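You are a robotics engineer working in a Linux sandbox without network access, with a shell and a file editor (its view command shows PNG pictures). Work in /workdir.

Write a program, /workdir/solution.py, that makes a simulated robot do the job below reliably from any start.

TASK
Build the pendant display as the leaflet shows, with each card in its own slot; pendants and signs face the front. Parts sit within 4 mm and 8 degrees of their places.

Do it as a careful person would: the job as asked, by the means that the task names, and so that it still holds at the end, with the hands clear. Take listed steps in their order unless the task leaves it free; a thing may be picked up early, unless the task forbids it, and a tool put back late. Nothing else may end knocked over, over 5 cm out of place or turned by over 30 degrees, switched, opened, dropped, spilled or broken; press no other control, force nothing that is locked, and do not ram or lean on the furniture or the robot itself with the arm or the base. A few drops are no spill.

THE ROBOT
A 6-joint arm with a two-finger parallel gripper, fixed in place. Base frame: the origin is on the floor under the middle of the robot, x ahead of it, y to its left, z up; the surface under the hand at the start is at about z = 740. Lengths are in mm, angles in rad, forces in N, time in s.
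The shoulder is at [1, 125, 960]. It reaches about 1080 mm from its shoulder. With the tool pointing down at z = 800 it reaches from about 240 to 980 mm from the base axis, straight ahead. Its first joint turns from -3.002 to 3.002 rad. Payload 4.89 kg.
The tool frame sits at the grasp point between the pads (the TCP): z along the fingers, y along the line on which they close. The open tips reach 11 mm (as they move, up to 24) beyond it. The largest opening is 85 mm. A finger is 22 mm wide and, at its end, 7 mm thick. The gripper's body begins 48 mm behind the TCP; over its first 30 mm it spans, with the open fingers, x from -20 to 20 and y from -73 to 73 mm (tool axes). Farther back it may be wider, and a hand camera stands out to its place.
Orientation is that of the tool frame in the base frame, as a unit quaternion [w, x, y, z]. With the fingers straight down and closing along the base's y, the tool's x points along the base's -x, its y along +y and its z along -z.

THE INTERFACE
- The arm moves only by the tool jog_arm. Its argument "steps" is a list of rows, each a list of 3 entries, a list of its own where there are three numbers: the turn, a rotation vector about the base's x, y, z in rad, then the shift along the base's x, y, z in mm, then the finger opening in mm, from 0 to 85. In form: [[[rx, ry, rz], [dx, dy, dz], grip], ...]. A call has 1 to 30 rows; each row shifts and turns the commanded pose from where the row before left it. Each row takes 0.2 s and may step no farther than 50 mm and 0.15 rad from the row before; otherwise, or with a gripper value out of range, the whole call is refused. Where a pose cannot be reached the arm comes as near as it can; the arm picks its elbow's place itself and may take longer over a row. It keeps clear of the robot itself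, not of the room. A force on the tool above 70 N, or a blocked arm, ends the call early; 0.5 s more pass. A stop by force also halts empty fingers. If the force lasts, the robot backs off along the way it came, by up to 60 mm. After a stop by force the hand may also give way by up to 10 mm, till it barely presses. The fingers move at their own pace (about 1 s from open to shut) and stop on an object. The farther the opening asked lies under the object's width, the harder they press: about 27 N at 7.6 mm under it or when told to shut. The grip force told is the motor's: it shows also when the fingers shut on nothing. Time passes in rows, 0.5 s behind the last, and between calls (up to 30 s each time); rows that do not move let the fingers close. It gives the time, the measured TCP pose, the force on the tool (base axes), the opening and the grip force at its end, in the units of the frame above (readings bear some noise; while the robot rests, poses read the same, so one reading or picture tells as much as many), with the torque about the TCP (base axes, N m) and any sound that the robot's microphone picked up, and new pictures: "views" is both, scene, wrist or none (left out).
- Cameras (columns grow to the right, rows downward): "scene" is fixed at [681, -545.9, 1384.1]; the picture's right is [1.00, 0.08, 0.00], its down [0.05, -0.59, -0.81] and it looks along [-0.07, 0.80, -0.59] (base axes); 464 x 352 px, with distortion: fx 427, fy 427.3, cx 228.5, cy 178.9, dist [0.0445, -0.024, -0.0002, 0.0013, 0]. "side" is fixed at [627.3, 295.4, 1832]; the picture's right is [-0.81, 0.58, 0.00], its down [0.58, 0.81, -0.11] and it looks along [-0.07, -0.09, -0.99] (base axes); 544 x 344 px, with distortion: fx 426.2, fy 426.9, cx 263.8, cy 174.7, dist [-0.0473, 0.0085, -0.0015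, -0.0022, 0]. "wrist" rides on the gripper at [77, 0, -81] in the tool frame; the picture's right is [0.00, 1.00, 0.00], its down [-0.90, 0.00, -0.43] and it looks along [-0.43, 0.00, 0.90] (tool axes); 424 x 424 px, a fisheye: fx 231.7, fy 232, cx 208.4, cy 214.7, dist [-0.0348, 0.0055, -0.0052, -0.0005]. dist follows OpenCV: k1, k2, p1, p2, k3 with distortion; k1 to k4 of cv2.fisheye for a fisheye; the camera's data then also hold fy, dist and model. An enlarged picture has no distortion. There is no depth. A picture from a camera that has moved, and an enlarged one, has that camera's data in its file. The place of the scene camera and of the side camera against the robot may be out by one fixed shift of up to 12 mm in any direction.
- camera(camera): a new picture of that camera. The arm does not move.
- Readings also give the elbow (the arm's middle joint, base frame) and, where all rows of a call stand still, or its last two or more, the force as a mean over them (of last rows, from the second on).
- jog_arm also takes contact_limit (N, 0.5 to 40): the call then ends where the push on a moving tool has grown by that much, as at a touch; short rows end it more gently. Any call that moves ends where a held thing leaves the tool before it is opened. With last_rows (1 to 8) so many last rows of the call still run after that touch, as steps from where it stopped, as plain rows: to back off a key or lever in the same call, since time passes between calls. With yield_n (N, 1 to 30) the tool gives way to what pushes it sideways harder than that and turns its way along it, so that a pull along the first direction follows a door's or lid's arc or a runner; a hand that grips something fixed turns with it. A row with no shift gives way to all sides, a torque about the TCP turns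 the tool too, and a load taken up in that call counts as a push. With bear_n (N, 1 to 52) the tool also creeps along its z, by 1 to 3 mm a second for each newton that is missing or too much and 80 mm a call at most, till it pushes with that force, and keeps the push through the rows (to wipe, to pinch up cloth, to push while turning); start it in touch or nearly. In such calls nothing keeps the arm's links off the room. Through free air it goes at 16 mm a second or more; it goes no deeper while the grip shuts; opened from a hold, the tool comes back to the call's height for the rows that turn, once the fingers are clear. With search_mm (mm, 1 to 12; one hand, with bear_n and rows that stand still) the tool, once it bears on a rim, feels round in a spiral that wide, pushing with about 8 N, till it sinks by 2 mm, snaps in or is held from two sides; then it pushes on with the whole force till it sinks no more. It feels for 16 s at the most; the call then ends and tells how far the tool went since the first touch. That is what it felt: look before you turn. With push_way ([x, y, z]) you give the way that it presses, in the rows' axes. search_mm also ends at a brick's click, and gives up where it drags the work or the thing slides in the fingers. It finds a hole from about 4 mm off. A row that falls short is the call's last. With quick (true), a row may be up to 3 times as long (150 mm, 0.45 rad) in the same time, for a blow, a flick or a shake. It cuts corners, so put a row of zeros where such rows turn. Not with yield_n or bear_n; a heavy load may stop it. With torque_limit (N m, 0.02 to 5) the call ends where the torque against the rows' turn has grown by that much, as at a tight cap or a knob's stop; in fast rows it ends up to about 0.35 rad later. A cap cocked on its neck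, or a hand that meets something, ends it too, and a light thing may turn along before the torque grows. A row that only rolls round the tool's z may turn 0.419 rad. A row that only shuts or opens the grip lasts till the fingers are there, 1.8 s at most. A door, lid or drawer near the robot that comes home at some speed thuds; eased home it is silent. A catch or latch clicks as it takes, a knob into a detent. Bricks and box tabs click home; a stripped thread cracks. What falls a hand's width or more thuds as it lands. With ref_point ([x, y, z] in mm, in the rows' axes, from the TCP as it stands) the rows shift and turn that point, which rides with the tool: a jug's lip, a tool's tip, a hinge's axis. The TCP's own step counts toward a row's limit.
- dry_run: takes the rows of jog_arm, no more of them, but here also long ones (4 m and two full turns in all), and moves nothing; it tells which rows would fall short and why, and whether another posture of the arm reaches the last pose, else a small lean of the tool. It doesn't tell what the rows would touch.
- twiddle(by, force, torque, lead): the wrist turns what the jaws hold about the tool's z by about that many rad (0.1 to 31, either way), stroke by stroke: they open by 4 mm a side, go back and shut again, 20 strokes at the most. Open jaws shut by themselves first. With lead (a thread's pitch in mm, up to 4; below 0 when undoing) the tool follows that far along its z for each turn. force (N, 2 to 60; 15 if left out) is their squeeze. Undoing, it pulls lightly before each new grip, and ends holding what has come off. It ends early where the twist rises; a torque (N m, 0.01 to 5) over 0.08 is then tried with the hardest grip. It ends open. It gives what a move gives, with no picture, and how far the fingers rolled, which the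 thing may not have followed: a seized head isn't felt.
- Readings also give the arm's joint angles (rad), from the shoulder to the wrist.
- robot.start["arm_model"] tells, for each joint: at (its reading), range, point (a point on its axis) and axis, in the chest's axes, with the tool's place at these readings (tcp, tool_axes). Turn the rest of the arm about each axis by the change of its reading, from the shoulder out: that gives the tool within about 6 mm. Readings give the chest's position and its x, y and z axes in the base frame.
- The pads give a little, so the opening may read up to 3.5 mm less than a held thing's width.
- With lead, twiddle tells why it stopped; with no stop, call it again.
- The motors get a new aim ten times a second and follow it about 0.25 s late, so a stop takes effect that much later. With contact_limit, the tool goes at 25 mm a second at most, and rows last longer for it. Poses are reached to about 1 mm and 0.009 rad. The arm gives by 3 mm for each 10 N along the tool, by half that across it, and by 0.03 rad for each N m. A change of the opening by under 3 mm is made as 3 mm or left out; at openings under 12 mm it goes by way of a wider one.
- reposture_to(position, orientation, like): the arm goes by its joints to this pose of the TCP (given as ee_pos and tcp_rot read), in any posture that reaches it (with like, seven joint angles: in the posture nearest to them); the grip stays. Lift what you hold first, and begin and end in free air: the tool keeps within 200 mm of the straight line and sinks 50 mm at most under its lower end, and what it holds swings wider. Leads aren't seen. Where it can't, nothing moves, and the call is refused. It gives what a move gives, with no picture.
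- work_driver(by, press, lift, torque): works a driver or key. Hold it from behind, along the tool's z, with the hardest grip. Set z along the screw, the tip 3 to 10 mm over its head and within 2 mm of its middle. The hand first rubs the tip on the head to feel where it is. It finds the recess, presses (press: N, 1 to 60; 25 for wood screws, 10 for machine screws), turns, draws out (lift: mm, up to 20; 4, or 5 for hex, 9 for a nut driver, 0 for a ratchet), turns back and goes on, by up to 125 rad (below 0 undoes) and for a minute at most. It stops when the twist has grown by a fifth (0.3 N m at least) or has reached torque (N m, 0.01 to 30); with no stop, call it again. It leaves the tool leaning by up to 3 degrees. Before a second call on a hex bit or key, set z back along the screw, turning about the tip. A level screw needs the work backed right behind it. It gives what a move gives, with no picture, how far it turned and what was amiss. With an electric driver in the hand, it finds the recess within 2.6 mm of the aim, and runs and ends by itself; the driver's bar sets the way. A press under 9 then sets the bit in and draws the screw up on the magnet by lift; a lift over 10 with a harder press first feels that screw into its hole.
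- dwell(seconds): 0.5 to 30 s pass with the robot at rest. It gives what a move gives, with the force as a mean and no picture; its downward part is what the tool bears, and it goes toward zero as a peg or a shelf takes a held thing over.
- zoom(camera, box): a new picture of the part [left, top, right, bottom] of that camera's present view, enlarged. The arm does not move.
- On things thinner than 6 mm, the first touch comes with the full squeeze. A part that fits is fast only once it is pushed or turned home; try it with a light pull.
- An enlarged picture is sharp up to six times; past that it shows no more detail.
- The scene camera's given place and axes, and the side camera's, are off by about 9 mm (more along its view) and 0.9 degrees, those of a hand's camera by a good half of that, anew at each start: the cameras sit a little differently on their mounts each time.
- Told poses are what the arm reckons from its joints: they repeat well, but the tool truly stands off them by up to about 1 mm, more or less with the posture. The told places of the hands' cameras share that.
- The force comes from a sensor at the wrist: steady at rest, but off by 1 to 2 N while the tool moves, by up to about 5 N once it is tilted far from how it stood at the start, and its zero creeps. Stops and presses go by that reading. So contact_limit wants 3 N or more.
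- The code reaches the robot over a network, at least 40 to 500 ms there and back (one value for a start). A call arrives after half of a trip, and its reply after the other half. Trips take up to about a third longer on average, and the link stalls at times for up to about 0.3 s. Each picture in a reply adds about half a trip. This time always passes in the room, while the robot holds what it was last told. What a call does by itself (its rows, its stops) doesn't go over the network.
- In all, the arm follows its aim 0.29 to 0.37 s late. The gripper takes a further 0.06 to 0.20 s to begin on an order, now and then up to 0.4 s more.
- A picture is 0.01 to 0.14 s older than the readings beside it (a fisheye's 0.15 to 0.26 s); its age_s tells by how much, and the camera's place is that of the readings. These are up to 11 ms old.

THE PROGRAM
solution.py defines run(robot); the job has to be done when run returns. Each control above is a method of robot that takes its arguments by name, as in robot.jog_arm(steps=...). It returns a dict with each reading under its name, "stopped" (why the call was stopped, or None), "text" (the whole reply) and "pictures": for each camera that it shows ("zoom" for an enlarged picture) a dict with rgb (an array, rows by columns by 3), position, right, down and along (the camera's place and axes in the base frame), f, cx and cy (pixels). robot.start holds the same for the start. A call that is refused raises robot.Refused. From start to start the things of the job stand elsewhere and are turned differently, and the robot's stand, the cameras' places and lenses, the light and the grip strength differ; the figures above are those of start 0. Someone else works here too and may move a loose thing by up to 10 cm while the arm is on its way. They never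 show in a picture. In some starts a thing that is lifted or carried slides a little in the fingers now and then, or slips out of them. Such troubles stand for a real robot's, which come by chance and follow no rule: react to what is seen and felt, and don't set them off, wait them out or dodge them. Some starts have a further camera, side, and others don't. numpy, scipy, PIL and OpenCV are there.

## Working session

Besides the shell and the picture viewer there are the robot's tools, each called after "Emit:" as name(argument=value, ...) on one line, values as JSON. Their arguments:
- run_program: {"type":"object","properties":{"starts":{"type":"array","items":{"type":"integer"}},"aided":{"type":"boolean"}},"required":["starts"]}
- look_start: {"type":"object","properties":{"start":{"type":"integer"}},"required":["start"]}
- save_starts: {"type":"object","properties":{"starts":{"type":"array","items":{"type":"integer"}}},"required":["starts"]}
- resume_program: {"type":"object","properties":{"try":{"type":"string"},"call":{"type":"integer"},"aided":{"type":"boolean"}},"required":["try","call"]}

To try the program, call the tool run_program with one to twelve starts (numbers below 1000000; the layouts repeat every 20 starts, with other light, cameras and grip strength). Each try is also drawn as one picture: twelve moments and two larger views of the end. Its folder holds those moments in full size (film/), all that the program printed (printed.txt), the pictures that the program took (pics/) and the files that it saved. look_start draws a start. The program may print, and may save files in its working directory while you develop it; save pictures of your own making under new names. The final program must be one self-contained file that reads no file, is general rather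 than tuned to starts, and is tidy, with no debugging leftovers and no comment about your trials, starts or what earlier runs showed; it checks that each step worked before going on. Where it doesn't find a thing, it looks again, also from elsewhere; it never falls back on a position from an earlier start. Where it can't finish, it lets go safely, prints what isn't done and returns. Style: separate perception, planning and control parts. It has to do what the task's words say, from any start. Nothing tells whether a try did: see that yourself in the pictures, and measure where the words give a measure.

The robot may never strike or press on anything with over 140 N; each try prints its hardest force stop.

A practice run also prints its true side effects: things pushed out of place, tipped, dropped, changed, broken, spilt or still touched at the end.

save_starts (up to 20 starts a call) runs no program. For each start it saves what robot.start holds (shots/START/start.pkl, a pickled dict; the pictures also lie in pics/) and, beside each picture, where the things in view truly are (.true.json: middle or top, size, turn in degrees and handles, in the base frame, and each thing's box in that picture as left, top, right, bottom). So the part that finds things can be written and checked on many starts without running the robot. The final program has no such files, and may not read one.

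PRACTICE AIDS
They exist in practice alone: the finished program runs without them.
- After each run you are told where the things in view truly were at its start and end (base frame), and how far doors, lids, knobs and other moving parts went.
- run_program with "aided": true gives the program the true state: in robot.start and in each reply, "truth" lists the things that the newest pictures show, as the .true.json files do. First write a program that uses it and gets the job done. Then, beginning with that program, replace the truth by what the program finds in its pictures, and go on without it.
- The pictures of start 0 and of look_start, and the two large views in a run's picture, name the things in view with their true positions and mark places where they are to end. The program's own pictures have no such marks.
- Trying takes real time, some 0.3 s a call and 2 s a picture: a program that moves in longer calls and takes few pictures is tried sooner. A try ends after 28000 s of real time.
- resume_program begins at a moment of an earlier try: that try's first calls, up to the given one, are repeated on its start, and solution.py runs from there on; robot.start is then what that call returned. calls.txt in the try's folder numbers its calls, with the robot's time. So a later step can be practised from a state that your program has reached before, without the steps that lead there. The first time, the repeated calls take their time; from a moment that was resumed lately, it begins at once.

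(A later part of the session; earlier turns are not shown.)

```bash
cd /workdir; cat src/30_vision.py; sed -n 1,283p src/35_finding.py
```

```text
# ======================================================================
# Perception: pictures, and fitting the models' edges to them
# ======================================================================

class View:
    """One picture with its camera. mount is how the camera truly sits against its told place."""

    def __init__(self, picture, mount=None, opening=None):
        self.rgb = np.asarray(picture["rgb"], np.float32)
        axes = np.array([picture["right"], picture["down"], picture["along"]], float).T
        self.told = pose(picture["position"], turn_of(axes))
        self.mount = np.eye(4) if mount is None else mount
        self.focal = np.array([picture["f"], picture.get("fy", picture["f"])], float)
        self.centre = np.array([picture["cx"], picture["cy"]]) - 0.5
        self.dist = np.array(picture.get("dist", np.zeros(5)), float)
        self.fisheye = picture.get("model") == "fisheye"
        self.size = np.array(self.rgb.shape[1::-1])
        self.smooth = cv2.GaussianBlur(self.rgb, (0, 0), 0.7)
        self.floor = 0.25 * np.percentile(self.rgb.mean(2), 80) + 4
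        self.free = self.field_of_view(opening)

    @property
    def camera(self):
        return self.told @ self.mount

    @property
    def tool(self):
        return self.told @ inverse(CAMERA_IN_TOOL)

    def lens(self, points):
        """Pixels of points given in the camera's frame."""
        flat, depth, k = points[..., :2], points[..., 2:], self.dist
        if self.fisheye:
            radius = np.linalg.norm(flat, axis=-1, keepdims=True) + 1e-9
            angle = np.minimum(np.arctan2(radius, depth), 1.4)
            square = angle ** 2
            flat = flat / radius * angle * (1 + square * (k[0] + square * (k[1] + square * (k[2] + square * k[3]))))
        else:
            flat = flat / np.maximum(depth, 1.0)
            if k.any():
                square = np.minimum((flat ** 2).sum(-1, keepdims=True), 1.0)
                flat = flat * (1 + square * (k[0] + square * k[1]))
        return self.centre + self.focal * flat

    def project(self, points):
        return self.lens(apply(inverse(self.camera), points))

    def field_of_view(self, opening, margin=1.0):
        """The pixels that show the room, not the lens's rim or the gripper with a margin in mm round it."""
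        free = np.zeros(self.rgb.shape[:2], np.uint8)
        free[2:-2, 2:-2] = 1
        if self.fisheye:
            rows, columns = np.indices(free.shape)
            free[np.hypot(columns - self.centre[0], rows - self.centre[1]) > 0.98 * self.focal[0]] = 0
        if opening is not None:
            boxes = np.concatenate([finger_boxes(opening), [box(22, 46, (-100, -46))]])
            grown = 1 + margin / np.linalg.norm(boxes[:, :3, :3], axis=1)
            boxes[:, :3, :3] *= grown[:, None]
            self.paint(free, inverse(CAMERA_IN_TOOL @ self.mount) @ boxes, 0)
        return free.astype(bool)

    def paint(self, image, boxes, value):
        """Fills the outlines of boxes that are given in the camera's frame."""
        for corners in corners_of(boxes):
            points = np.concatenate([(corners[:, None] * part + corners[None] * (1 - part)).reshape(-1, 3)
                                     for part in (0.25, 0.5)])
            pixels = np.clip(self.lens(points), -9999, 9999).round().astype(np.int32)
            cv2.fillConvexPoly(image, cv2.convexHull(pixels), value)

    def shows(self, pixels):
        whole = np.clip(np.rint(pixels), 0, self.size - 1).astype(int)
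        return self.free[whole[..., 1], whole[..., 0]]

    def hidden(self, points, bodies):
        """Which points lie behind one of the bodies."""
        return rays_hit(self.camera[:3, 3], points, boxes_of(bodies))

    def edges(self):
        return edge_field(self.smooth, self.floor) * self.free[..., None]

    def table_colour(self):
        """The colour of the table, which is the least red of the large surfaces."""
        colours = self.smooth[self.free & (self.smooth[..., 1] > 0.5 * self.floor)] + 2
        redness = colours[:, 0] / colours[:, 1]
        low, high = np.percentile(redness, (5, 30))
        return np.median(colours[(redness >= low) & (redness <= high)], 0)

    def borrow_table_colour(self, whole):
        """An enlarged picture may show no table; it learns its colour from the whole picture of the same view."""
        pixels = np.argwhere(self.free)[None, ::37, ::-1]
        rays = np.dstack([(pixels - self.centre) / self.focal, np.ones(pixels.shape[:2])])
        own, other = self.sample(pixels)[0], whole.sample(whole.project(apply(self.camera, 300 * rays)))[0]
        self.table_colour = whole.table_colour * np.median((own + 2) / (other + 2), 0)

    def sample(self, pixels, image=None):
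        pixels = pixels.astype(np.float32)
        image = self.smooth if image is None else image
        return cv2.remap(image, pixels[..., 0], pixels[..., 1], cv2.INTER_LINEAR, borderMode=cv2.BORDER_REPLICATE)


class Trace:
    """The edge points of one body that one picture should show."""

    def __init__(self, view, body, scene):
        self.view, self.body, shape = view, body, body.shape
        sight = unit(shape.points - apply(inverse(body.pose), view.camera[:3, 3]))
        across = np.cross(shape.tangents, sight)
        points = shape.points + unit(across) * shape.radii[:, None]
        keep = view.shows(view.project(apply(body.pose, points))) & (np.linalg.norm(across, axis=1) > 0.2)
        raised = points + shape.depths[:, None] * UP
        keep[keep] = ~view.hidden(apply(body.pose, raised[keep]), [body] + [b for b in scene if b is not body])
        self.points, self.tangents = points[keep], shape.tangents[keep]

    def linearise(self):
        """Pixels, edge normals, and how the edges move along these with the body's and the camera's pose."""
        view = self.view
        relative = inverse(view.camera) @ self.body.pose
        seen = apply(relative, self.points)
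        self.pixels = view.lens(seen)
        slopes = np.stack([(view.lens(seen + 0.1 * e) - self.pixels) / 0.1 for e in np.eye(3)], -1)
        along = unit(np.einsum("nij,nj->ni", slopes, self.tangents @ relative[:3, :3].T))
        self.normals = along[:, ::-1] * [-1, 1]
        pull = np.einsum("ni,nij->nj", self.normals, slopes)
        self.scale = np.linalg.norm(pull, axis=1)
        own = pull @ relative[:3, :3]
        self.by_body = np.hstack([own, np.cross(self.points, own)])
        self.by_camera = -np.hstack([pull, np.cross(seen, pull)])

    def profiles(self, reach):
        """Edge contrast at each whole pixel within reach along the normals."""
        steps = np.arange(-reach - 1, reach + 2)[None, :, None]
        line = self.pixels[:, None] + steps * self.normals[:, None]
        along = self.normals[:, None, ::-1] * [1, -1]
        colours = np.mean([self.view.sample(line + t * along) for t in (-2.4, -1.2, 0, 1.2, 2.4)], 0)
        slope = np.linalg.norm(colours[:, 2:] - colours[:, :-2], axis=2)
        return slope * self.view.shows(line[:, 1:-1]), colours[:, 1:-1].mean(2) + self.view.floor

    def match(self, blur):
        """For each point the offset of the likeliest edge in the picture, and how distinct that is."""
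        spread = np.maximum(blur * self.scale, 1.2)[:, None]
        reach = int(min(2.5 * spread.max(), 40)) + 1
        slope, level = self.profiles(reach)
        left, mid, right = slope[:, :-2], slope[:, 1:-1], slope[:, 2:]
        offsets = np.arange(1 - reach, reach) + 0.5 * (left - right) / np.minimum(left + right - 2 * mid, -1e-6)
        strength = distinct(mid / level[:, 1:-1]) * (mid >= left) * (mid > right)
        best = np.arange(len(mid)), (strength * np.exp(-0.5 * np.minimum((offsets / spread) ** 2, 60))).argmax(1)
        self.offsets, self.spread = np.clip(offsets[best], -reach, reach), spread[:, 0]
        self.strength = strength[best]


def distinct(contrast):
    return contrast ** 2 / (contrast ** 2 + 0.1 ** 2)


def edge_field(colours, floor):
    """At each pixel the doubled direction across the edge there, as long as that edge is distinct."""
    across, down = (cv2.Sobel(colours, cv2.CV_32F, *way, scale=0.25) for way in ((1, 0), (0, 1)))
    xx, yy, xy = (across ** 2).sum(2), (down ** 2).sum(2), (across * down).sum(2)
    return np.dstack([xx - yy, 2 * xy]) / (xx + yy + (0.1 * (colours.mean(2) + floor)) ** 2)[..., None]


def doubled(normals):
    x, y = normals[..., 0], normals[..., 1]
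    return np.stack([x * x - y * y, 2 * x * y], -1)


def search(views, body, scene, spans, cell):
    """Tries a grid of moves up to spans (six numbers, own axes) about the body's middle and takes the best."""
    size = np.abs(body.shape.corners - body.shape.middle).max(0)
    strides = cell / np.r_[1, 1, 1, np.hypot(np.roll(size, 1), np.roll(size, 2))]
    moves = np.array(list(itertools.product(*(np.arange(-n, n + 1) for n in np.rint(spans / strides))))) * strides
    turns = Rotation.from_rotvec(moves[:, 3:]).as_matrix()
    scores = -0.5 * ((moves / np.maximum(spans, 1e-9)) ** 2).sum(1)
    for view in views:
        trace = Trace(view, body, scene)
        if not len(trace.points):
            continue
        trace.linearise()
        field = cv2.GaussianBlur(view.edges, (0, 0), max(0.4 * cell * np.median(trace.scale), 0.5))
        some = slice(0, None, 1 + len(moves) * len(trace.points) // 8000000)
        for batch in (slice(first, first + 2000) for first in range(0, len(moves), 2000)):
            points = (trace.points[some] - body.shape.middle) @ turns[batch].transpose(0, 2, 1) + moves[batch, None, :3]
            pixels = view.project(apply(body.pose, points + body.shape.middle))
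            edges = view.sample(pixels, field)
            scores[batch] += some.step * np.einsum("kni,ni->k", edges, doubled(trace.normals[some]))
    body.pose = body.turned(pose(*np.split(moves[scores.argmax()], 2)))


def support(views, body, scene):
    """The share of a body's edge points that the pictures bear out, of those that they should show."""
    found = []
    for view in views:
        trace = Trace(view, body, scene)
        if len(trace.points):
            trace.linearise()
            trace.match(0.3)
            found.extend(trace.strength * (np.abs(trace.offsets) < trace.spread))
    return sum(found) / (len(found) + 5)


def refine(views, freedom, scene=(), blurs=(1.5, 1.0, 0.7, 0.5, 0.35, 0.3), mount_freedom=None):
    """Moves bodies onto the pictures' edges, and gives how far each has been moved.

    freedom maps each body to how far it is likely to be off (six numbers, its own axes).
    With mount_freedom the camera's seat is fitted as well, and each arm pose may be off a little.
    """
    bodies = list(freedom)
    scene = bodies + [b for b in scene if b not in freedom]
    priors = [freedom[b] for b in bodies]
    stands = [] if mount_freedom is None else list(views)
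    if stands:
        priors += [mount_freedom] + [(0.2, 0.2, 0.2, 5e-4, 5e-4, 5e-4)] * len(stands)
    weights = 1 / np.maximum(np.concatenate(priors), 1e-7) ** 2
    moved = np.zeros(len(weights))
    for blur in blurs:
        traces = [t for t in (Trace(v, b, scene) for v in views for b in bodies) if len(t.points)]
        for _ in range(2):
            normal, right = np.diag(weights), -weights * moved
            for trace in traces:
                trace.linearise()
                trace.match(blur)
                trust = trace.strength * np.maximum(1 - (trace.offsets / (2.2 * trace.spread)) ** 2, 0) ** 2
                trust = trust / (1.0 + (0.2 * trace.scale) ** 2)
                rows = np.zeros((len(trust), len(priors), 6))
                rows[:, bodies.index(trace.body)] = trace.by_body
                if stands:
                    rows[:, len(bodies)] = rows[:, len(bodies) + 1 + stands.index(trace.view)] = trace.by_camera
                rows = rows.reshape(len(trust), -1)
                normal += rows.T @ (rows * trust[:, None])
                right += rows.T @ (trust * trace.offsets)
            step = np.linalg.solve(normal, right)
            moved += step
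            step = step.reshape(-1, 6)
            for body, change in zip(bodies, step):
                body.pose = body.pose @ pose(change[:3], change[3:])
            for view in stands:
                change = step[len(bodies)] + step[len(bodies) + 1 + stands.index(view)]
                view.mount = view.mount @ pose(change[:3], change[3:])
    return moved.reshape(-1, 6)


# ======================================================================
# Perception: finding things on the table, and telling the cards apart
# ======================================================================

# Colours against the table's: log of red over green, log of blue over green, log of brightness.
MATERIALS = {"table": (0.03, 0.0, 0.05), "dark": (0.77, -0.8, -0.35), "pale": (0.51, -0.32, 0.25),
             "cream": (0.41, -0.18, 0.62), "red": (1.25, -0.45, -0.8), "paper": (0.29, 0.15, 0.85),
             "yellow": (0.5, -1.5, 0.4)}


def tints(colours, reference):
    red, green, blue = np.moveaxis(np.log((colours + 2) / reference), -1, 0)
    return np.stack([red - green, blue - green, green], -1)


def materials(colours, reference):
    """How likely each of the materials is for these colours."""
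    misses = (tints(colours, reference)[..., None, :] - np.float32(list(MATERIALS.values()))) / (0.13, 0.35, 0.33)
    likely = np.exp(-0.5 * (misses ** 2).sum(-1))
    return likely / (likely.sum(-1, keepdims=True) + 0.003)


def border(x, y, z):
    """Points round a level rectangle."""
    return np.r_[spots(np.linspace(-0.9, 0.9, 7) * x, (-y, y), z), spots((-x, x), np.linspace(-0.9, 0.9, 7) * y, z)]


def outline(x, y, z, ends=7):
    """The clues that a level rectangle gives: edges along x, and edges along y."""
    return [("along", spots(np.linspace(-0.9, 0.9, 9) * x, (-y, y), z)),
            ("across", spots((-x, x), np.linspace(-0.8, 0.8, ends) * y, z))]


def board_clues(shape, material):
    x, y, z = shape.high
    return outline(x, y, z) + [(material, border(x - 8, y - 8, z)), ("table", border(x + 22, y + 22, z))]


def rail_clues(half, height):
    return outline(140, half, height, 2)[:1] + outline(120, half, height, 2)[1:] + [
        ("cream", spots(np.linspace(-112, 112, 9), (4.5 - half, half - 4.5), height)),
        ("dark", spots((-135, -125), (4 - half, half - 4), height)),
        ("dark", spots((125, 135), (4 - half, half - 4), height))]


def sheet_spots(xs, heights):
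    return apply(LEAFLET_LEAN, face_spots(xs, heights, 0))


BOARD_CLUES = {"base": board_clues(BASE, "dark"), "tray": board_clues(TRAY, "pale cream"),
               "rack": board_clues(RACK, "pale cream")}
LEAFLET_CLUES = [("along", sheet_spots(np.linspace(-200, 200, 15), 0)),
                 ("paper", sheet_spots(np.linspace(-200, 200, 9), 10)),
                 ("paper", sheet_spots((-203, 203), (10, 50, 100))),
                 ("table", spots(np.linspace(-200, 200, 9), -12, 0))]


class TopView:
    """Pictures laid flat on level planes, where things are looked for by their clues: edges and materials."""

    CELL, MARGIN = 3.0, 80

    def __init__(self, views, centre, reach):
        self.views, self.count = views, 2 * round(reach / self.CELL)
        ticks = (np.arange(self.count + 2 * self.MARGIN) - self.count // 2 - self.MARGIN) * self.CELL
        self.grid = np.stack(np.meshgrid(ticks, ticks), -1) + centre[:2]
        self.places = self.grid[self.MARGIN:-self.MARGIN, self.MARGIN:-self.MARGIN]
        self.layers = {}

    def layer(self, height):
        """Edges and materials at that height, taken mostly from the pictures that look down most steeply."""
        height = round(height)
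        if height not in self.layers:
            points = np.dstack([self.grid, np.full(self.grid.shape[:2], height)])
            total, weights = 0, 1e-3
            for view in self.views:
                pixels = view.project(points)
                colours = view.sample(pixels)
                weight = (view.shows(pixels) * unit(view.camera[:3, 3] - points)[..., 2] ** 8)[..., None]
                clues = np.dstack([edge_field(colours, view.floor), materials(colours, view.table_colour)])
                total, weights = total + weight * clues, weights + weight
            maps = cv2.GaussianBlur(np.float32(total / weights), (0, 0), 0.7)
            self.layers[height] = dict(zip(["straight", "slanting", *MATERIALS], cv2.split(maps)))
        return self.layers[height]

    def evidence(self, clue, height, direction):
        layer = self.layer(height)
        if clue in ("along", "across"):
            angle = 2 * direction + (np.pi if clue == "along" else 0)
            return cv2.addWeighted(layer["straight"], np.cos(angle), layer["slanting"], np.sin(angle), 0)
        return sum(layer[name] for name in clue.split())

    def find(self, clues, floor, directions, wanted=1):
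        """The likeliest poses, with their scores, for a thing that stands at the height floor."""
        best, turned = np.zeros((2, self.count, self.count), np.float32)
        for direction in directions:
            score = np.ones_like(best)
            for clue, points in clues:
                total = np.zeros_like(best)
                cells = np.rint(apply(spin(z=direction), points)[:, :2] / self.CELL).astype(int) + self.MARGIN
                for height in np.unique(points[:, 2]):
                    image = self.evidence(clue, floor + height, direction)
                    for column, row in cells[points[:, 2] == height]:
                        total += image[row:row + self.count, column:column + self.count]
                score *= np.maximum(total / len(points), 0) + 0.05
            turned[score > best] = direction
            best = np.maximum(best, score)
        found = []
        for _ in range(wanted):
            at = np.unravel_index(best.argmax(), best.shape)
            found.append((best[at] ** (1 / len(clues)), level((*self.places[at], floor), turned[at])))
            best[np.linalg.norm(self.places - self.places[at], axis=2) < 20] = 0
        return found


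HALF_TURN = np.arange(0, 180, 2) * DEG
FULL_TURN = np.arange(0, 360, 3) * DEG


def resting(body, shove, sink, lean, turn):
    """Six numbers in the body's own axes: this much along the table and up, this much tilt and turn."""
    upness = np.abs(body.pose[2, :3]) > 0.7
    return np.r_[np.where(upness, sink, shove), np.where(upness, turn, lean)]


# How far a part may have moved in a regular grip, in the tool's axes.
SLACK = {CARD: (0.05, 0.3, 0.05, 0.002, 0.001, 0.003), NAMEPLATE: (0.3, 0.3, 0.1, 0.002, 0.002, 0.003),
         SIDE: (0.5, 0.3, 0.3, 0.002, 0.003, 0.003), RAIL: (2, 0.4, 1, 0.004, 0.02, 0.004),
         HEADER: (2, 0.4, 1, 0.004, 0.02, 0.004)}


def freedom_of(body):
    """How far a thing at rest may be off, once it is roughly found; flat things may lean in their slots."""
    freedom = resting(body, 2.0, 0.3, 0.002, 0.02)
    if body.shape in PLATES and body.pose[2, 2] > 0.9:
        freedom[3] = 0.05
    return freedom


def locate(views, body, scene, reach=0.0):
    """Fits a thing at rest that is within reach of where it is thought to be, and gives its support."""
    if reach:
        turn = min(0.12, 1.2 * reach / body.shape.high[0])
        search(views, body, scene, resting(body, reach, 0, 0, turn), max(1.0, reach / 7))
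    refine(views, {body: freedom_of(body)}, scene)
    return support(views, body, scene)


def fit_seated(views, part, scene):
    """Fits a part that should be in its seat, but may sit high, be cocked or lean. Gives its support."""
    def fit(doubt, height, spans, freedom):
        frame, foot = part.pose @ shift(z=height), shift(z=SOCKET / 2)
        group = joined([part.at(frame)], frame @ foot)
        search(views, group, others, np.array(spans), 0.8)
        refine(views, {group: freedom}, others)
        return support(views, group, others), doubt, group.pose @ inverse(foot)

    others = [body for body in scene if body is not part]
    if part.shape in PLATES:
        cases = (0, 0, 0, 0), (0.1, 11, 4, 0), (0.25, 5, 1.6, 6 / part.shape.half[0])
        fits = [fit(doubt, height, (2, 0, spread, 0.12, tilt, 0), (0.6, 0.3, 0.3, 0.06, 0.004 + tilt / 6, 0.004))
                for doubt, height, spread, tilt in cases]
    else:
        fits = [fit(doubt, height, (0, 0, spread, 0, tilt, 0), (0.5, 0.3, 1.0, 0.005, 0.008, 0.004))
                for doubt, height, spread, tilt in ((0, 0, 0, 0), (0.1, 7, 5, 0.06))]
    note("rival", [round(fit[0], 2) for fit in fits])  # dev
    found, _, part.pose = max(fits, key=lambda fit: fit[0] - fit[1])
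    return found


def figure_shown(views, figure, scene):
    """How clearly the outline of a figure on a part shows."""
    count = sum(len(Trace(view, figure, scene).points) for view in views)
    return (support(views, figure, scene) - 0.4) * min(count / 20, 1)


def pattern(views, part, scene):
    """How clearly a part's slots, pendant or lettering show where they should: below zero if not, zero if hidden."""
    normal, others = part.pose[:3, 2] if part.shape is RAIL else -part.pose[:3, 1], [b for b in scene if b is not part]
    views, total = [view for view in views if unit(view.camera[:3, 3] - part.middle) @ normal > 0.25], 0.0
    if part.shape is RAIL:
        return figure_shown(views, Body("slots", SLOTS, part.pose), others)
    if part.shape is CARD:
        figures = [Body("pendant", shape, part.pose) for shape in (PENDANTS[part.name.split()[1]], BAIL)]
        for figure in figures:
            refine(views, {figure: (0.3, 0.4, 0.3, 0.002, 0.002, 0.002)}, others, blurs=(0.8, 0.5))
        pendant, bail = (figure_shown(views, figure, others) for figure in figures)
        return pendant + bail + max(bail, 0)    # most pendants look alike upside down, so a bail counts double
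    points = apply(part.pose, part.shape.marks)
    for view in views:
        pixels = view.project(points)
        seen = view.shows(pixels) & ~view.hidden(points + 2 * normal, others)
        if seen.mean() > 0.3:
            steps = np.diff(np.log(view.sample(pixels[None, seen])[0] + view.floor), axis=0)
            total += seen.mean() * (np.minimum(np.abs(steps).max(1), 0.5).mean() - 0.07)
    return total


def orient(views, part, scene, likely):
    """Of the ways round that look alike in outline, takes the one that the pattern shows, else the likely one.

    Tells whether the pictures allow for that one.
    """
    def score(frame):
        guess = part.at(frame)
        refine(views, {guess: (0.5, 1.5, 1.5, 0.03, 0.005, 0.005)}, others, blurs=(1.5, 1.0, 0.5))
        agreement = 0.02 * frame[:3, 0] @ likely[:3, 0] + 0.01 * frame[:3, 2] @ likely[:3, 2]
        note("orient", round(pattern(views, guess, others), 3), round(agreement, 3), frame[2, :3].round(1))  # dev
        return pattern(views, guess, others) + agreement

    if part.shape is SIDE:
        return True
    others = [body for body in scene if body is not part]
    best, part.pose = max(((score(frame), frame) for frame in map(part.turned, FLIPS)), key=lambda pair: pair[0])
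    return best > -0.2


def calibrate(views, base):
    """Finds how the camera sits on the hand, from pictures of the base from several sides. Gives that mount."""
    corners, seen = BASE.corners[1::2], []
    for view in views:
        fits = []
        for turn in (0, np.pi):
            guess = base.at(base.pose @ spin(z=turn))
            search([view], guess, (), np.array([28, 28, 16, 0, 0, 0.05]), 4.0)
            search([view], guess, (), np.array([4, 4, 8, 0.025, 0.015, 0.015]), 2.0)
            refine([view], {guess: (5, 5, 5, 0.02, 0.02, 0.02)}, blurs=(2.5, 2, 1.5, 1, 0.7, 0.5))
            fits.append((support([view], guess, ()), guess.pose))
        seen.append(fits)
    side = np.argmax([sum(fits[i][0] for fits in seen) for i in (0, 1)])
    seen = [fits[side][1] for fits in seen]

    def misses(x):
        mount, points = pose(x[:3], x[3:6]), apply(level(x[6:9], x[9]), corners)
        errors = [v.lens(apply(inverse(v.told @ mount), points)) - v.project(apply(frame, corners))
                  for v, frame in zip(views, seen)]
        return np.r_[np.ravel(errors), x[:3] / 8, x[3:6] / 0.015]

    x = least_squares(misses, np.r_[np.zeros(6), seen[0][:3, 3], heading(seen[0])], loss="soft_l1").x
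    base.pose = level(x[6:9], x[9])
    return adjust_mount(views, pose(x[:3], x[3:6]), base, ())


def adjust_mount(views, mount, base, scene):
    """Improves a roughly known mount on the edges of the base, and gives it."""
    for view in views:
        view.mount = mount
    moved = refine(views, {base: (2, 2, 2, 1e-4, 1e-4, 0.01)}, scene, (2.5, 2, 1.5, 1, 0.7, 0.5, 0.35, 0.3),
                   mount_freedom=(3, 3, 3, 0.008, 0.008, 0.008))
    mount = mount @ pose(moved[1, :3], moved[1, 3:])
    for view in views:
        view.mount = mount
    return mount


def find_rails(views, top, scene, table, wanted):
    """The rails that stand or lie on the table or on one of the boards."""
    fits = []
    for floor in (table, table + BOARD):
        for half, height, roll in ((12, 18, np.eye(4)), (9, 24, shift(0, 9, 12) @ spin(x=np.pi / 2))):
            for _, frame in top.find(rail_clues(half, height), floor, HALF_TURN, wanted + 2):
                rail = Body("rail", RAIL, frame @ roll)
                below = rays_hit(rail.middle, rail.middle - [[0, 0, 20]], boxes_of(scene), skin=-4)[0]
                if (below or floor == table) and clearance(rail.boxes, boxes_of(scene)) > -8:
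                    fits.append((locate(views, rail, scene, 6), rail))
    rails = []
    for fit, rail in sorted(fits, key=lambda pair: -pair[0]):
        note("rail?", round(fit, 2), rail.middle.round(), rail.pose[2, 2].round(1))  # dev
        if fit > 0.5 and len(rails) < wanted and clearance(rail.boxes, boxes_of(scene + rails)) > -3:
            rails.append(rail)
    return rails


CARD_TINTS = {"black": (0.42, 0.05, -2.1), "teal": (-1.5, 0.1, -0.3), "white": (0.35, -0.04, 0.45)}
BLUE, ORANGE, BRASS = (-0.3, 0.8, -0.8), (0.9, -1.8, -0.4), (0.67, -2.4, -0.1)


def colour_at(view, body, points):
    return np.median(view.sample(view.project(apply(body.pose, points))[None])[0], 0)


def card_misfits(view, card, reference):
```

Emit:
run_program(starts=[62,63,64,65,66,67,68,69,70,71])

```text
start 62: the program ran to its end; ended at 1075 s after 430 calls; force stops 0; side effects: none; picture: runs/031_start62/film.png
truly, at the start (base frame, mm): display base middle [689.0, 127.0, 749.0], turned -130.0 degrees; stepped side middle [429.0, 256.0, 810.0], turned -45.0 degrees; stepped side middle [536.0, 363.0, 810.0], turned -45.0 degrees; slotted rail middle [372.0, 420.0, 767.0], turned 45.0 degrees; slotted rail middle [409.0, 383.0, 767.0], turned 45.0 degrees; slotted rail middle [445.0, 347.0, 767.0], turned 45.0 degrees; header sign middle [518.0, 274.0, 773.0], turned -135.0 degrees; brass nameplate middle [787.0, -132.0, 773.0], turned -46.0 degrees; round pendant card middle [895.0, -28.0, 775.0], turned -46.0 degrees; bar pendant card middle [871.0, -151.0, 775.0], turned -46.0 degrees; ring pendant card middle [882.0, 61.0, 775.0], turned -46.0 degrees; diamond pendant card middle [858.0, -63.0, 775.0], turned -46.0 degrees; bar pendant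 card middle [770.0, -48.0, 775.0], turned -46.0 degrees; ring pendant card middle [983.0, -42.0, 775.0], turned -46.0 degrees; diamond pendant card middle [908.0, -115.0, 775.0], turned -46.0 degrees; round pendant card middle [807.0, -12.0, 775.0], turned -46.0 degrees
truly, at the end (base frame, mm): display base middle [689.0, 126.0, 749.0], turned -130.0 degrees; stepped side middle [618.0, 17.0, 814.0], turned -130.0 degrees; stepped side middle [784.0, 217.0, 814.0], turned -130.0 degrees; slotted rail middle [665.0, 147.0, 781.0], turned 50.0 degrees; slotted rail middle [693.0, 124.0, 803.0], turned 50.0 degrees; slotted rail middle [721.0, 101.0, 825.0], turned 50.0 degrees; header sign middle [742.0, 82.0, 879.0], turned -130.0 degrees; brass nameplate middle [636.0, 171.0, 764.0], turned -130.0 degrees; round pendant card middle [720.0, 218.0, 807.0], turned -130.0 degrees; bar pendant card middle [684.0, 171.0, 807.0], turned -130.0 degrees; ring pendant card middle [645.0, 124.0, 807.0], turned -130.0 degrees; diamond pendant card middle [605.0, 79.0, 807.0], turned -130.0 degrees; bar pendant card middle [749.0, 194.0, 829.0], turned -130.0 degrees; ring pendant card middle [711.0, 149.0, 829.0], turned -130.0 degrees; diamond pendant card middle [673.0, 102.0, 829.0], turned -130.0 degrees; round pendant card middle [632.0, 57.0, 829.0], turned -130.0 degrees
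The display is built.

start 63: the program ran to its end; ended at 1326 s after 515 calls; force stops 0; side effects: none; picture: runs/031_start63/film.png
truly, at the start (base frame, mm): display base middle [572.0, 125.0, 749.0], turned -50.0 degrees; stepped side middle [322.0, 221.0, 810.0], turned -45.0 degrees; stepped side middle [430.0, 328.0, 810.0], turned -45.0 degrees; slotted rail middle [266.0, 385.0, 767.0], turned 45.0 degrees; slotted rail middle [303.0, 348.0, 767.0], turned 45.0 degrees; slotted rail middle [339.0, 311.0, 767.0], turned 45.0 degrees; header sign middle [412.0, 239.0, 773.0], turned -135.0 degrees; brass nameplate middle [684.0, -174.0, 773.0], turned -48.0 degrees; round pendant card middle [794.0, -73.0, 775.0], turned -48.0 degrees; bar pendant card middle [767.0, -196.0, 775.0], turned -48.0 degrees; ring pendant card middle [785.0, 16.0, 775.0], turned -48.0 degrees; diamond pendant card middle [757.0, -108.0, 775.0], turned -48.0 degrees; bar pendant card middle [670.0, -89.0, 775.0], turned -48.0 degrees; ring pendant card middle [882.0, -91.0, 775.0], turned -48.0 degrees; diamond pendant card middle [805.0, -161.0, 775.0], turned -48.0 degrees; round pendant card middle [708.0, -55.0, 775.0], turned -48.0 degrees
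truly, at the end (base frame, mm): display base middle [572.0, 125.0, 749.0], turned -50.0 degrees; stepped side middle [500.0, 234.0, 814.0], turned -50.0 degrees; stepped side middle [667.0, 35.0, 814.0], turned -50.0 degrees; slotted rail middle [576.0, 127.0, 803.0], turned 130.0 degrees; slotted rail middle [604.0, 150.0, 825.0], turned 130.0 degrees; slotted rail middle [548.0, 105.0, 781.0], turned 130.0 degrees; header sign middle [624.0, 169.0, 879.0], turned -50.0 degrees; brass nameplate middle [519.0, 80.0, 764.0], turned -50.0 degrees; round pendant card middle [488.0, 171.0, 807.0], turned -50.0 degrees; bar pendant card middle [528.0, 127.0, 807.0], turned -50.0 degrees; ring pendant card middle [565.0, 80.0, 807.0], turned -50.0 degrees; diamond pendant card middle [607.0, 37.0, 807.0], turned -50.0 degrees; bar pendant card middle [516.0, 194.0, 829.0], turned -50.0 degrees; ring pendant card middle [556.0, 149.0, 829.0], turned -50.0 degrees; diamond pendant card middle [596.0, 105.0, 829.0], turned -50.0 degrees; round pendant card middle [632.0, 57.0, 829.0], turned -50.0 degrees
right side: the part slipped out of the fingers.
teal ring card: the part slipped out of the fingers.
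white ring card: the part slipped out of the fingers.
The display is built.

start 64: the program ran to its end; ended at 1157 s after 445 calls; force stops 0; side effects: none; picture: runs/031_start64/film.png
truly, at the start (base frame, mm): display base middle [490.0, 184.0, 749.0], turned -36.0 degrees; stepped side middle [252.0, 291.0, 810.0], turned -45.0 degrees; stepped side middle [359.0, 399.0, 810.0], turned -45.0 degrees; slotted rail middle [195.0, 455.0, 767.0], turned 45.0 degrees; slotted rail middle [232.0, 419.0, 767.0], turned 45.0 degrees; slotted rail middle [269.0, 382.0, 767.0], turned 45.0 degrees; header sign middle [341.0, 310.0, 773.0], turned -135.0 degrees; brass nameplate middle [626.0, -101.0, 773.0], turned -43.0 degrees; round pendant card middle [728.0, 9.0, 775.0], turned -43.0 degrees; bar pendant card middle [711.0, -116.0, 775.0], turned -43.0 degrees; ring pendant card middle [711.0, 96.0, 775.0], turned -43.0 degrees; diamond pendant card middle [693.0, -29.0, 775.0], turned -43.0 degrees; bar pendant card middle [605.0, -18.0, 775.0], turned -43.0 degrees; ring pendant card middle [817.0, -1.0, 775.0], turned -43.0 degrees; diamond pendant card middle [746.0, -78.0, 775.0], turned -43.0 degrees; round pendant card middle [640.0, 20.0, 775.0], turned -43.0 degrees
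truly, at the end (base frame, mm): display base middle [489.0, 184.0, 749.0], turned -36.0 degrees; stepped side middle [393.0, 272.0, 814.0], turned -35.0 degrees; stepped side middle [604.0, 120.0, 814.0], turned -36.0 degrees; slotted rail middle [471.0, 159.0, 781.0], turned -36.0 degrees; slotted rail middle [493.0, 188.0, 803.0], turned -36.0 degrees; slotted rail middle [514.0, 217.0, 825.0], turned -36.0 degrees; header sign middle [530.0, 240.0, 879.0], turned -36.0 degrees; brass nameplate middle [449.0, 128.0, 764.0], turned -36.0 degrees; round pendant card middle [395.0, 209.0, 807.0], turned -36.0 degrees; bar pendant card middle [445.0, 174.0, 807.0], turned -36.0 degrees; ring pendant card middle [494.0, 140.0, 807.0], turned -36.0 degrees; diamond pendant card middle [545.0, 108.0, 807.0], turned -36.0 degrees; bar pendant card middle [418.0, 238.0, 829.0], turned -36.0 degrees; ring pendant card middle [467.0, 203.0, 829.0], turned -36.0 degrees; diamond pendant card middle [516.0, 168.0, 829.0], turned -36.0 degrees; round pendant card middle [565.0, 132.0, 829.0], turned -36.0 degrees
The display is built.

start 65: the program ran to its end; ended at 1265 s after 474 calls; force stops 0; side effects: none; picture: runs/031_start65/film.png
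truly, at the start (base frame, mm): display base middle [589.0, 126.0, 749.0], turned 83.0 degrees; stepped side middle [358.0, 256.0, 810.0], turned -45.0 degrees; stepped side middle [465.0, 363.0, 810.0], turned -45.0 degrees; slotted rail middle [301.0, 420.0, 767.0], turned 45.0 degrees; slotted rail middle [338.0, 383.0, 767.0], turned 45.0 degrees; slotted rail middle [375.0, 347.0, 767.0], turned 45.0 degrees; header sign middle [447.0, 274.0, 773.0], turned -135.0 degrees; brass nameplate middle [717.0, -146.0, 773.0], turned -45.0 degrees; round pendant card middle [823.0, -40.0, 775.0], turned -45.0 degrees; bar pendant card middle [801.0, -164.0, 775.0], turned -45.0 degrees; ring pendant card middle [809.0, 48.0, 775.0], turned -45.0 degrees; diamond pendant card middle [787.0, -76.0, 775.0], turned -45.0 degrees; bar pendant card middle [699.0, -62.0, 775.0], turned -45.0 degrees; ring pendant card middle [911.0, -53.0, 775.0], turned -45.0 degrees; diamond pendant card middle [838.0, -127.0, 775.0], turned -45.0 degrees; round pendant card middle [735.0, -26.0, 775.0], turned -45.0 degrees
truly, at the end (base frame, mm): display base middle [589.0, 126.0, 749.0], turned 83.0 degrees; stepped side middle [590.0, 257.0, 814.0], turned 83.0 degrees; stepped side middle [558.0, -1.0, 814.0], turned 83.0 degrees; slotted rail middle [583.0, 127.0, 803.0], turned 83.0 degrees; slotted rail middle [619.0, 123.0, 781.0], turned 83.0 degrees; slotted rail middle [548.0, 131.0, 825.0], turned 83.0 degrees; header sign middle [520.0, 134.0, 879.0], turned 83.0 degrees; brass nameplate middle [656.0, 118.0, 764.0], turned 83.0 degrees; round pendant card middle [611.0, 34.0, 807.0], turned 83.0 degrees; bar pendant card middle [614.0, 93.0, 807.0], turned 83.0 degrees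; ring pendant card middle [625.0, 153.0, 807.0], turned 83.0 degrees; diamond pendant card middle [633.0, 212.0, 807.0], turned 83.0 degrees; bar pendant card middle [575.0, 38.0, 829.0], turned 83.0 degrees; ring pendant card middle [582.0, 97.0, 829.0], turned 83.0 degrees; diamond pendant card middle [590.0, 157.0, 829.0], turned 83.0 degrees; round pendant card middle [598.0, 215.0, 829.0], turned 83.0 degrees
The display is built.

start 66: the program ran to its end; ended at 1261 s after 485 calls; force stops 0; side effects: none; picture: runs/031_start66/film.png
truly, at the start (base frame, mm): display base middle [629.0, 315.0, 749.0], turned -44.0 degrees; stepped side middle [358.0, 397.0, 810.0], turned -45.0 degrees; stepped side middle [465.0, 505.0, 810.0], turned -45.0 degrees; slotted rail middle [301.0, 562.0, 767.0], turned 45.0 degrees; slotted rail middle [338.0, 525.0, 767.0], turned 45.0 degrees; slotted rail middle [375.0, 488.0, 767.0], turned 45.0 degrees; header sign middle [447.0, 416.0, 773.0], turned -135.0 degrees; brass nameplate middle [730.0, 1.0, 773.0], turned -45.0 degrees; round pendant card middle [836.0, 106.0, 775.0], turned -45.0 degrees; bar pendant card middle [814.0, -18.0, 775.0], turned -45.0 degrees; ring pendant card middle [823.0, 194.0, 775.0], turned -45.0 degrees; diamond pendant card middle [800.0, 70.0, 775.0], turned -45.0 degrees; bar pendant card middle [712.0, 84.0, 775.0], turned -45.0 degrees; ring pendant card middle [924.0, 92.0, 775.0], turned -45.0 degrees; diamond pendant card middle [850.0, 19.0, 775.0], turned -45.0 degrees; round pendant card middle [749.0, 121.0, 775.0], turned -45.0 degrees
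truly, at the end (base frame, mm): display base middle [629.0, 315.0, 749.0], turned -44.0 degrees; stepped side middle [732.0, 235.0, 814.0], turned -44.0 degrees; stepped side middle [546.0, 417.0, 814.0], turned -45.0 degrees; slotted rail middle [632.0, 319.0, 803.0], turned -45.0 degrees; slotted rail middle [606.0, 293.0, 781.0], turned -44.0 degrees; slotted rail middle [658.0, 344.0, 825.0], turned 135.0 degrees; header sign middle [677.0, 365.0, 879.0], turned -44.0 degrees; brass nameplate middle [581.0, 267.0, 764.0], turned -44.0 degrees; round pendant card middle [541.0, 353.0, 807.0], turned -44.0 degrees; bar pendant card middle [584.0, 313.0, 807.0], turned -45.0 degrees; ring pendant card middle [626.0, 270.0, 807.0], turned -44.0 degrees; diamond pendant card middle [669.0, 227.0, 807.0], turned -44.0 degrees; bar pendant card middle [566.0, 380.0, 829.0], turned -45.0 degrees; ring pendant card middle [610.0, 339.0, 829.0], turned -45.0 degrees; diamond pendant card middle [652.0, 296.0, 829.0], turned -45.0 degrees; round pendant card middle [695.0, 254.0, 829.0], turned -45.0 degrees
top rail: the rail is not where it was.
The display is built.

start 67: the program ran to its end; ended at 1111 s after 449 calls; force stops 0; side effects: none; picture: runs/031_start67/film.png
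truly, at the start (base frame, mm): display base middle [566.0, 321.0, 749.0], turned -44.0 degrees; stepped side middle [322.0, 433.0, 810.0], turned -45.0 degrees; stepped side middle [430.0, 540.0, 810.0], turned -45.0 degrees; slotted rail middle [266.0, 597.0, 767.0], turned 45.0 degrees; slotted rail middle [303.0, 560.0, 767.0], turned 45.0 degrees; slotted rail middle [339.0, 523.0, 767.0], turned 45.0 degrees; header sign middle [412.0, 451.0, 773.0], turned -135.0 degrees; brass nameplate middle [684.0, 47.0, 773.0], turned -48.0 degrees; round pendant card middle [796.0, 146.0, 775.0], turned -48.0 degrees; bar pendant card middle [767.0, 24.0, 775.0], turned -48.0 degrees; ring pendant card middle [788.0, 235.0, 775.0], turned -48.0 degrees; diamond pendant card middle [758.0, 112.0, 775.0], turned -48.0 degrees; bar pendant card middle [671.0, 132.0, 775.0], turned -48.0 degrees; ring pendant card middle [883.0, 128.0, 775.0], turned -48.0 degrees; diamond pendant card middle [805.0, 59.0, 775.0], turned -48.0 degrees; round pendant card middle [709.0, 166.0, 775.0], turned -48.0 degrees
truly, at the end (base frame, mm): display base middle [566.0, 321.0, 749.0], turned -44.0 degrees; stepped side middle [484.0, 422.0, 814.0], turned -44.0 degrees; stepped side middle [670.0, 240.0, 814.0], turned -44.0 degrees; slotted rail middle [545.0, 297.0, 781.0], turned -44.0 degrees; slotted rail middle [570.0, 323.0, 803.0], turned -44.0 degrees; slotted rail middle [595.0, 349.0, 825.0], turned -44.0 degrees; header sign middle [615.0, 370.0, 879.0], turned -44.0 degrees; brass nameplate middle [518.0, 271.0, 764.0], turned -44.0 degrees; round pendant card middle [479.0, 358.0, 807.0], turned -44.0 degrees; bar pendant card middle [525.0, 319.0, 807.0], turned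 -44.0 degrees; ring pendant card middle [564.0, 275.0, 807.0], turned -44.0 degrees; diamond pendant card middle [609.0, 233.0, 807.0], turned -44.0 degrees; bar pendant card middle [504.0, 384.0, 829.0], turned -44.0 degrees; ring pendant card middle [547.0, 344.0, 829.0], turned -44.0 degrees; diamond pendant card middle [593.0, 303.0, 829.0], turned -44.0 degrees; round pendant card middle [633.0, 258.0, 829.0], turned -44.0 degrees
The display is built.

start 68: the program ran to its end; ended at 1085 s after 451 calls; force stops 0; side effects: none; picture: runs/031_start68/film.png
truly, at the start (base frame, mm): display base middle [530.0, 224.0, 749.0], turned -43.0 degrees; stepped side middle [252.0, 291.0, 810.0], turned -45.0 degrees; stepped side middle [359.0, 399.0, 810.0], turned -45.0 degrees; slotted rail middle [195.0, 455.0, 767.0], turned 45.0 degrees; slotted rail middle [232.0, 419.0, 767.0], turned 45.0 degrees; slotted rail middle [228.0, 328.0, 767.0], turned -135.0 degrees; header sign middle [341.0, 310.0, 773.0], turned -135.0 degrees; brass nameplate middle [609.0, -107.0, 773.0], turned -45.0 degrees; round pendant card middle [715.0, -2.0, 775.0], turned -45.0 degrees; bar pendant card middle [692.0, -125.0, 775.0], turned -45.0 degrees; ring pendant card middle [702.0, 87.0, 775.0], turned -45.0 degrees; diamond pendant card middle [679.0, -38.0, 775.0], turned -45.0 degrees; bar pendant card middle [591.0, -23.0, 775.0], turned -45.0 degrees; ring pendant card middle [803.0, -16.0, 775.0], turned -45.0 degrees; diamond pendant card middle [729.0, -89.0, 775.0], turned -45.0 degrees; round pendant card middle [627.0, 13.0, 775.0], turned -45.0 degrees
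truly, at the end (base frame, mm): display base middle [530.0, 224.0, 749.0], turned -43.0 degrees; stepped side middle [447.0, 324.0, 814.0], turned -43.0 degrees; stepped side middle [636.0, 146.0, 814.0], turned -43.0 degrees; slotted rail middle [534.0, 228.0, 803.0], turned -44.0 degrees; slotted rail middle [510.0, 202.0, 781.0], turned -43.0 degrees; slotted rail middle [559.0, 254.0, 825.0], turned 137.0 degrees; header sign middle [578.0, 275.0, 879.0], turned -43.0 degrees; brass nameplate middle [483.0, 175.0, 764.0], turned -43.0 degrees; round pendant card middle [443.0, 261.0, 807.0], turned -43.0 degrees; bar pendant card middle [486.0, 220.0, 807.0], turned -43.0 degrees; ring pendant card middle [529.0, 179.0, 807.0], turned -43.0 degrees; diamond pendant card middle [573.0, 138.0, 807.0], turned -43.0 degrees; bar pendant card middle [466.0, 288.0, 829.0], turned -44.0 degrees; ring pendant card middle [511.0, 248.0, 829.0], turned -44.0 degrees; diamond pendant card middle [556.0, 208.0, 829.0], turned -44.0 degrees; round pendant card middle [597.0, 164.0, 829.0], turned -44.0 degrees
The display is built.

start 69: the program ran to its end; ended at 1193 s after 464 calls; force stops 0; side effects: none; picture: runs/031_start69/film.png
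truly, at the start (base frame, mm): display base middle [479.0, 256.0, 749.0], turned -45.0 degrees; stepped side middle [216.0, 327.0, 810.0], turned -45.0 degrees; stepped side middle [324.0, 434.0, 810.0], turned -45.0 degrees; slotted rail middle [160.0, 491.0, 767.0], turned 45.0 degrees; slotted rail middle [196.0, 454.0, 767.0], turned 45.0 degrees; slotted rail middle [233.0, 417.0, 767.0], turned 45.0 degrees; header sign middle [305.0, 345.0, 773.0], turned -135.0 degrees; brass nameplate middle [573.0, -60.0, 773.0], turned -47.0 degrees; round pendant card middle [682.0, 43.0, 775.0], turned -47.0 degrees; bar pendant card middle [656.0, -80.0, 775.0], turned -47.0 degrees; ring pendant card middle [671.0, 132.0, 775.0], turned -47.0 degrees; diamond pendant card middle [645.0, 8.0, 775.0], turned -47.0 degrees; bar pendant card middle [558.0, 25.0, 775.0], turned -47.0 degrees; ring pendant card middle [770.0, 27.0, 775.0], turned -47.0 degrees; diamond pendant card middle [694.0, -44.0, 775.0], turned -47.0 degrees; round pendant card middle [595.0, 60.0, 775.0], turned -47.0 degrees
truly, at the end (base frame, mm): display base middle [479.0, 256.0, 749.0], turned -45.0 degrees; stepped side middle [581.0, 173.0, 814.0], turned -45.0 degrees; stepped side middle [399.0, 359.0, 814.0], turned -46.0 degrees; slotted rail middle [457.0, 234.0, 781.0], turned 134.0 degrees; slotted rail middle [483.0, 260.0, 803.0], turned 134.0 degrees; slotted rail middle [508.0, 285.0, 825.0], turned 134.0 degrees; header sign middle [529.0, 304.0, 879.0], turned -46.0 degrees; brass nameplate middle [431.0, 209.0, 764.0], turned -45.0 degrees; round pendant card middle [392.0, 296.0, 807.0], turned -46.0 degrees; bar pendant card middle [436.0, 256.0, 807.0], turned -46.0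 degrees; ring pendant card middle [476.0, 211.0, 807.0], turned -46.0 degrees; diamond pendant card middle [517.0, 168.0, 807.0], turned -46.0 degrees; bar pendant card middle [418.0, 322.0, 829.0], turned -46.0 degrees; ring pendant card middle [463.0, 282.0, 829.0], turned -46.0 degrees; diamond pendant card middle [503.0, 237.0, 829.0], turned -45.0 degrees; round pendant card middle [543.0, 193.0, 829.0], turned -46.0 degrees
The display is built.

start 70: the program did not end by itself; ended at 53 s after 16 calls; force stops 0; side effects: none; picture: runs/031_start70/film.png
truly, at the start (base frame, mm): display base middle [596.0, 350.0, 749.0], turned -172.0 degrees; stepped side middle [358.0, 468.0, 810.0], turned -45.0 degrees; stepped side middle [465.0, 576.0, 810.0], turned -45.0 degrees; slotted rail middle [301.0, 632.0, 767.0], turned 45.0 degrees; slotted rail middle [338.0, 595.0, 767.0], turned 45.0 degrees; slotted rail middle [435.0, 433.0, 752.0], turned -135.0 degrees; header sign middle [447.0, 486.0, 773.0], turned -135.0 degrees; brass nameplate middle [717.0, 66.0, 773.0], turned -45.0 degrees; round pendant card middle [823.0, 172.0, 775.0], turned -45.0 degrees; bar pendant card middle [801.0, 48.0, 775.0], turned -45.0 degrees; ring pendant card middle [809.0, 261.0, 775.0], turned -45.0 degrees; diamond pendant card middle [787.0, 136.0, 775.0], turned -45.0 degrees; bar pendant card middle [699.0, 150.0, 775.0], turned -45.0 degrees; ring pendant card middle [911.0, 159.0, 775.0], turned -45.0 degrees; diamond pendant card middle [838.0, 85.0, 775.0], turned -45.0 degrees; round pendant card middle [735.0, 187.0, 775.0], turned -45.0 degrees
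truly, at the end (base frame, mm): display base middle [596.0, 350.0, 749.0], turned -172.0 degrees; stepped side middle [358.0, 468.0, 810.0], turned -45.0 degrees; stepped side middle [465.0, 576.0, 810.0], turned -45.0 degrees; slotted rail middle [301.0, 632.0, 767.0], turned 45.0 degrees; slotted rail middle [338.0, 595.0, 767.0], turned 45.0 degrees; slotted rail middle [435.0, 433.0, 752.0], turned -135.0 degrees; header sign middle [447.0, 486.0, 773.0], turned -135.0 degrees; brass nameplate middle [717.0, 66.0, 773.0], turned -45.0 degrees; round pendant card middle [823.0, 172.0, 775.0], turned -45.0 degrees; bar pendant card middle [801.0, 48.0, 775.0], turned -45.0 degrees; ring pendant card middle [809.0, 261.0, 775.0], turned -45.0 degrees; diamond pendant card middle [787.0, 136.0, 775.0], turned -45.0 degrees; bar pendant card middle [699.0, 150.0, 775.0], turned -45.0 degrees; ring pendant card middle [911.0, 159.0, 775.0], turned -45.0 degrees; diamond pendant card middle [838.0, 85.0, 775.0], turned -45.0 degrees; round pendant card middle [735.0, 187.0, 775.0], turned -45.0 degrees

start 71: the program ran to its end; ended at 1174 s after 452 calls; force stops 0; side effects: none; picture: runs/031_start71/film.png
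truly, at the start (base frame, mm): display base middle [591.0, 150.0, 749.0], turned 48.0 degrees; stepped side middle [361.0, 258.0, 810.0], turned -45.0 degrees; stepped side middle [469.0, 365.0, 810.0], turned -45.0 degrees; slotted rail middle [305.0, 422.0, 767.0], turned 45.0 degrees; slotted rail middle [342.0, 385.0, 767.0], turned 45.0 degrees; slotted rail middle [378.0, 349.0, 767.0], turned 45.0 degrees; header sign middle [450.0, 276.0, 773.0], turned -135.0 degrees; brass nameplate middle [710.0, -138.0, 773.0], turned -47.0 degrees; round pendant card middle [819.0, -36.0, 775.0], turned -47.0 degrees; bar pendant card middle [793.0, -159.0, 775.0], turned -47.0 degrees; ring pendant card middle [809.0, 53.0, 775.0], turned -47.0 degrees; diamond pendant card middle [782.0, -70.0, 775.0], turned -47.0 degrees; bar pendant card middle [695.0, -53.0, 775.0], turned -47.0 degrees; ring pendant card middle [907.0, -52.0, 775.0], turned -47.0 degrees; diamond pendant card middle [831.0, -123.0, 775.0], turned -47.0 degrees; round pendant card middle [732.0, -18.0, 775.0], turned -47.0 degrees
truly, at the end (base frame, mm): display base middle [591.0, 150.0, 749.0], turned 48.0 degrees; stepped side middle [668.0, 256.0, 814.0], turned 48.0 degrees; stepped side middle [493.0, 64.0, 814.0], turned 48.0 degrees; slotted rail middle [587.0, 152.0, 803.0], turned 48.0 degrees; slotted rail middle [614.0, 128.0, 781.0], turned 47.0 degrees; slotted rail middle [561.0, 177.0, 825.0], turned 48.0 degrees; header sign middle [541.0, 197.0, 879.0], turned 48.0 degrees; brass nameplate middle [642.0, 103.0, 764.0], turned 48.0 degrees; round pendant card middle [555.0, 59.0, 807.0], turned 47.0 degrees; bar pendant card middle [596.0, 104.0, 807.0], turned 47.0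 degrees; ring pendant card middle [636.0, 148.0, 807.0], turned 47.0 degrees; diamond pendant card middle [677.0, 193.0, 807.0], turned 47.0 degrees; bar pendant card middle [529.0, 83.0, 829.0], turned 48.0 degrees; ring pendant card middle [569.0, 128.0, 829.0], turned 48.0 degrees; diamond pendant card middle [606.0, 175.0, 829.0], turned 48.0 degrees; round pendant card middle [650.0, 216.0, 829.0], turned 48.0 degrees
The display is built.
```

```bash
cd /workdir; ls -la runs/031_start70 runs/031_start70/pics; cat runs/031_start70/printed.txt; cat runs/031_start70/calls.txt | cut -c1-200; free -m; dmesg 2>/dev/null | tail -5
```

```text
runs/031_start70:
total 1280
drwxr-xr-x   4 agent agent    4096 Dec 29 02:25 .
drwxr-xr-x 105 agent agent    4096 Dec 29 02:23 ..
-rw-r--r--   1 agent agent     262 Jan  1  1970 calls.txt
drwxr-xr-x   2 agent agent    4096 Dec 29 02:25 film
-rw-r--r--   1 agent agent 1147361 Jan  1  1970 film.png
drwxr-xr-x   2 agent agent    4096 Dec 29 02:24 pics
-rw-r--r--   1 agent agent       0 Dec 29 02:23 printed.txt
-rw-r--r--   1 agent agent  135238 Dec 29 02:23 solution.py

runs/031_start70/pics:
total 2532
drwxr-xr-x 2 agent agent   4096 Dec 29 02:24 .
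drwxr-xr-x 4 agent agent   4096 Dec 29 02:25 ..
-rw-r--r-- 1 agent agent    274 Jan  1  1970 000_scene.json
-rw-r--r-- 1 agent agent 277901 Jan  1  1970 000_scene.png
-rw-r--r-- 1 agent agent    276 Jan  1  1970 000_side.json
-rw-r--r-- 1 agent agent 267195 Jan  1  1970 000_side.png
-rw-r--r-- 1 agent agent    269 Jan  1  1970 000_wrist.json
-rw-r--r-- 1 agent agent 220721 Jan  1  1970 000_wrist.png
-rw-r--r-- 1 agent agent    272 Jan  1  1970 003_wrist.json
-rw-r--r-- 1 agent agent 226811 Jan  1  1970 003_wrist.png
-rw-r--r-- 1 agent agent    271 Jan  1  1970 005_wrist.json
-rw-r--r-- 1 agent agent 221947 Jan  1  1970 005_wrist.png
-rw-r--r-- 1 agent agent    275 Jan  1  1970 008_wrist.json
-rw-r--r-- 1 agent agent 214379 Jan  1  1970 008_wrist.png
-rw-r--r-- 1 agent agent    195 Jan  1  1970 011_zoom.json
-rw-r--r-- 1 agent agent 216933 Jan  1  1970 011_zoom.png
-rw-r--r-- 1 agent agent    198 Jan  1  1970 015_zoom.json
-rw-r--r-- 1 agent agent 220387 Jan  1  1970 015_zoom.png
-rw-r--r-- 1 agent agent    195 Jan  1  1970 018_zoom.json
-rw-r--r-- 1 agent agent 206347 Jan  1  1970 018_zoom.png
-rw-r--r-- 1 agent agent    273 Jan  1  1970 019_wrist.json
-rw-r--r-- 1 agent agent 224031 Jan  1  1970 019_wrist.png
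-rw-r--r-- 1 agent agent    274 Jan  1  1970 022_wrist.json
-rw-r--r-- 1 agent agent 222043 Jan  1  1970 022_wrist.png
1 5.8 s jog_arm
2 6.1 s camera
3 9.9 s jog_arm
4 10.2 s camera
5 13.8 s jog_arm
6 14.1 s camera
7 22.0 s jog_arm
8 22.3 s zoom
9 29.6 s jog_arm
10 32.5 s jog_arm
11 32.8 s zoom
12 38.8 s jog_arm
13 39.1 s zoom
14 39.5 s camera
15 52.8 s jog_arm
16 53.1 s camera
               total        used        free      shared  buff/cache   available
Mem:            3984         395        3090          13         749        3588
Swap:              0           0           0
```

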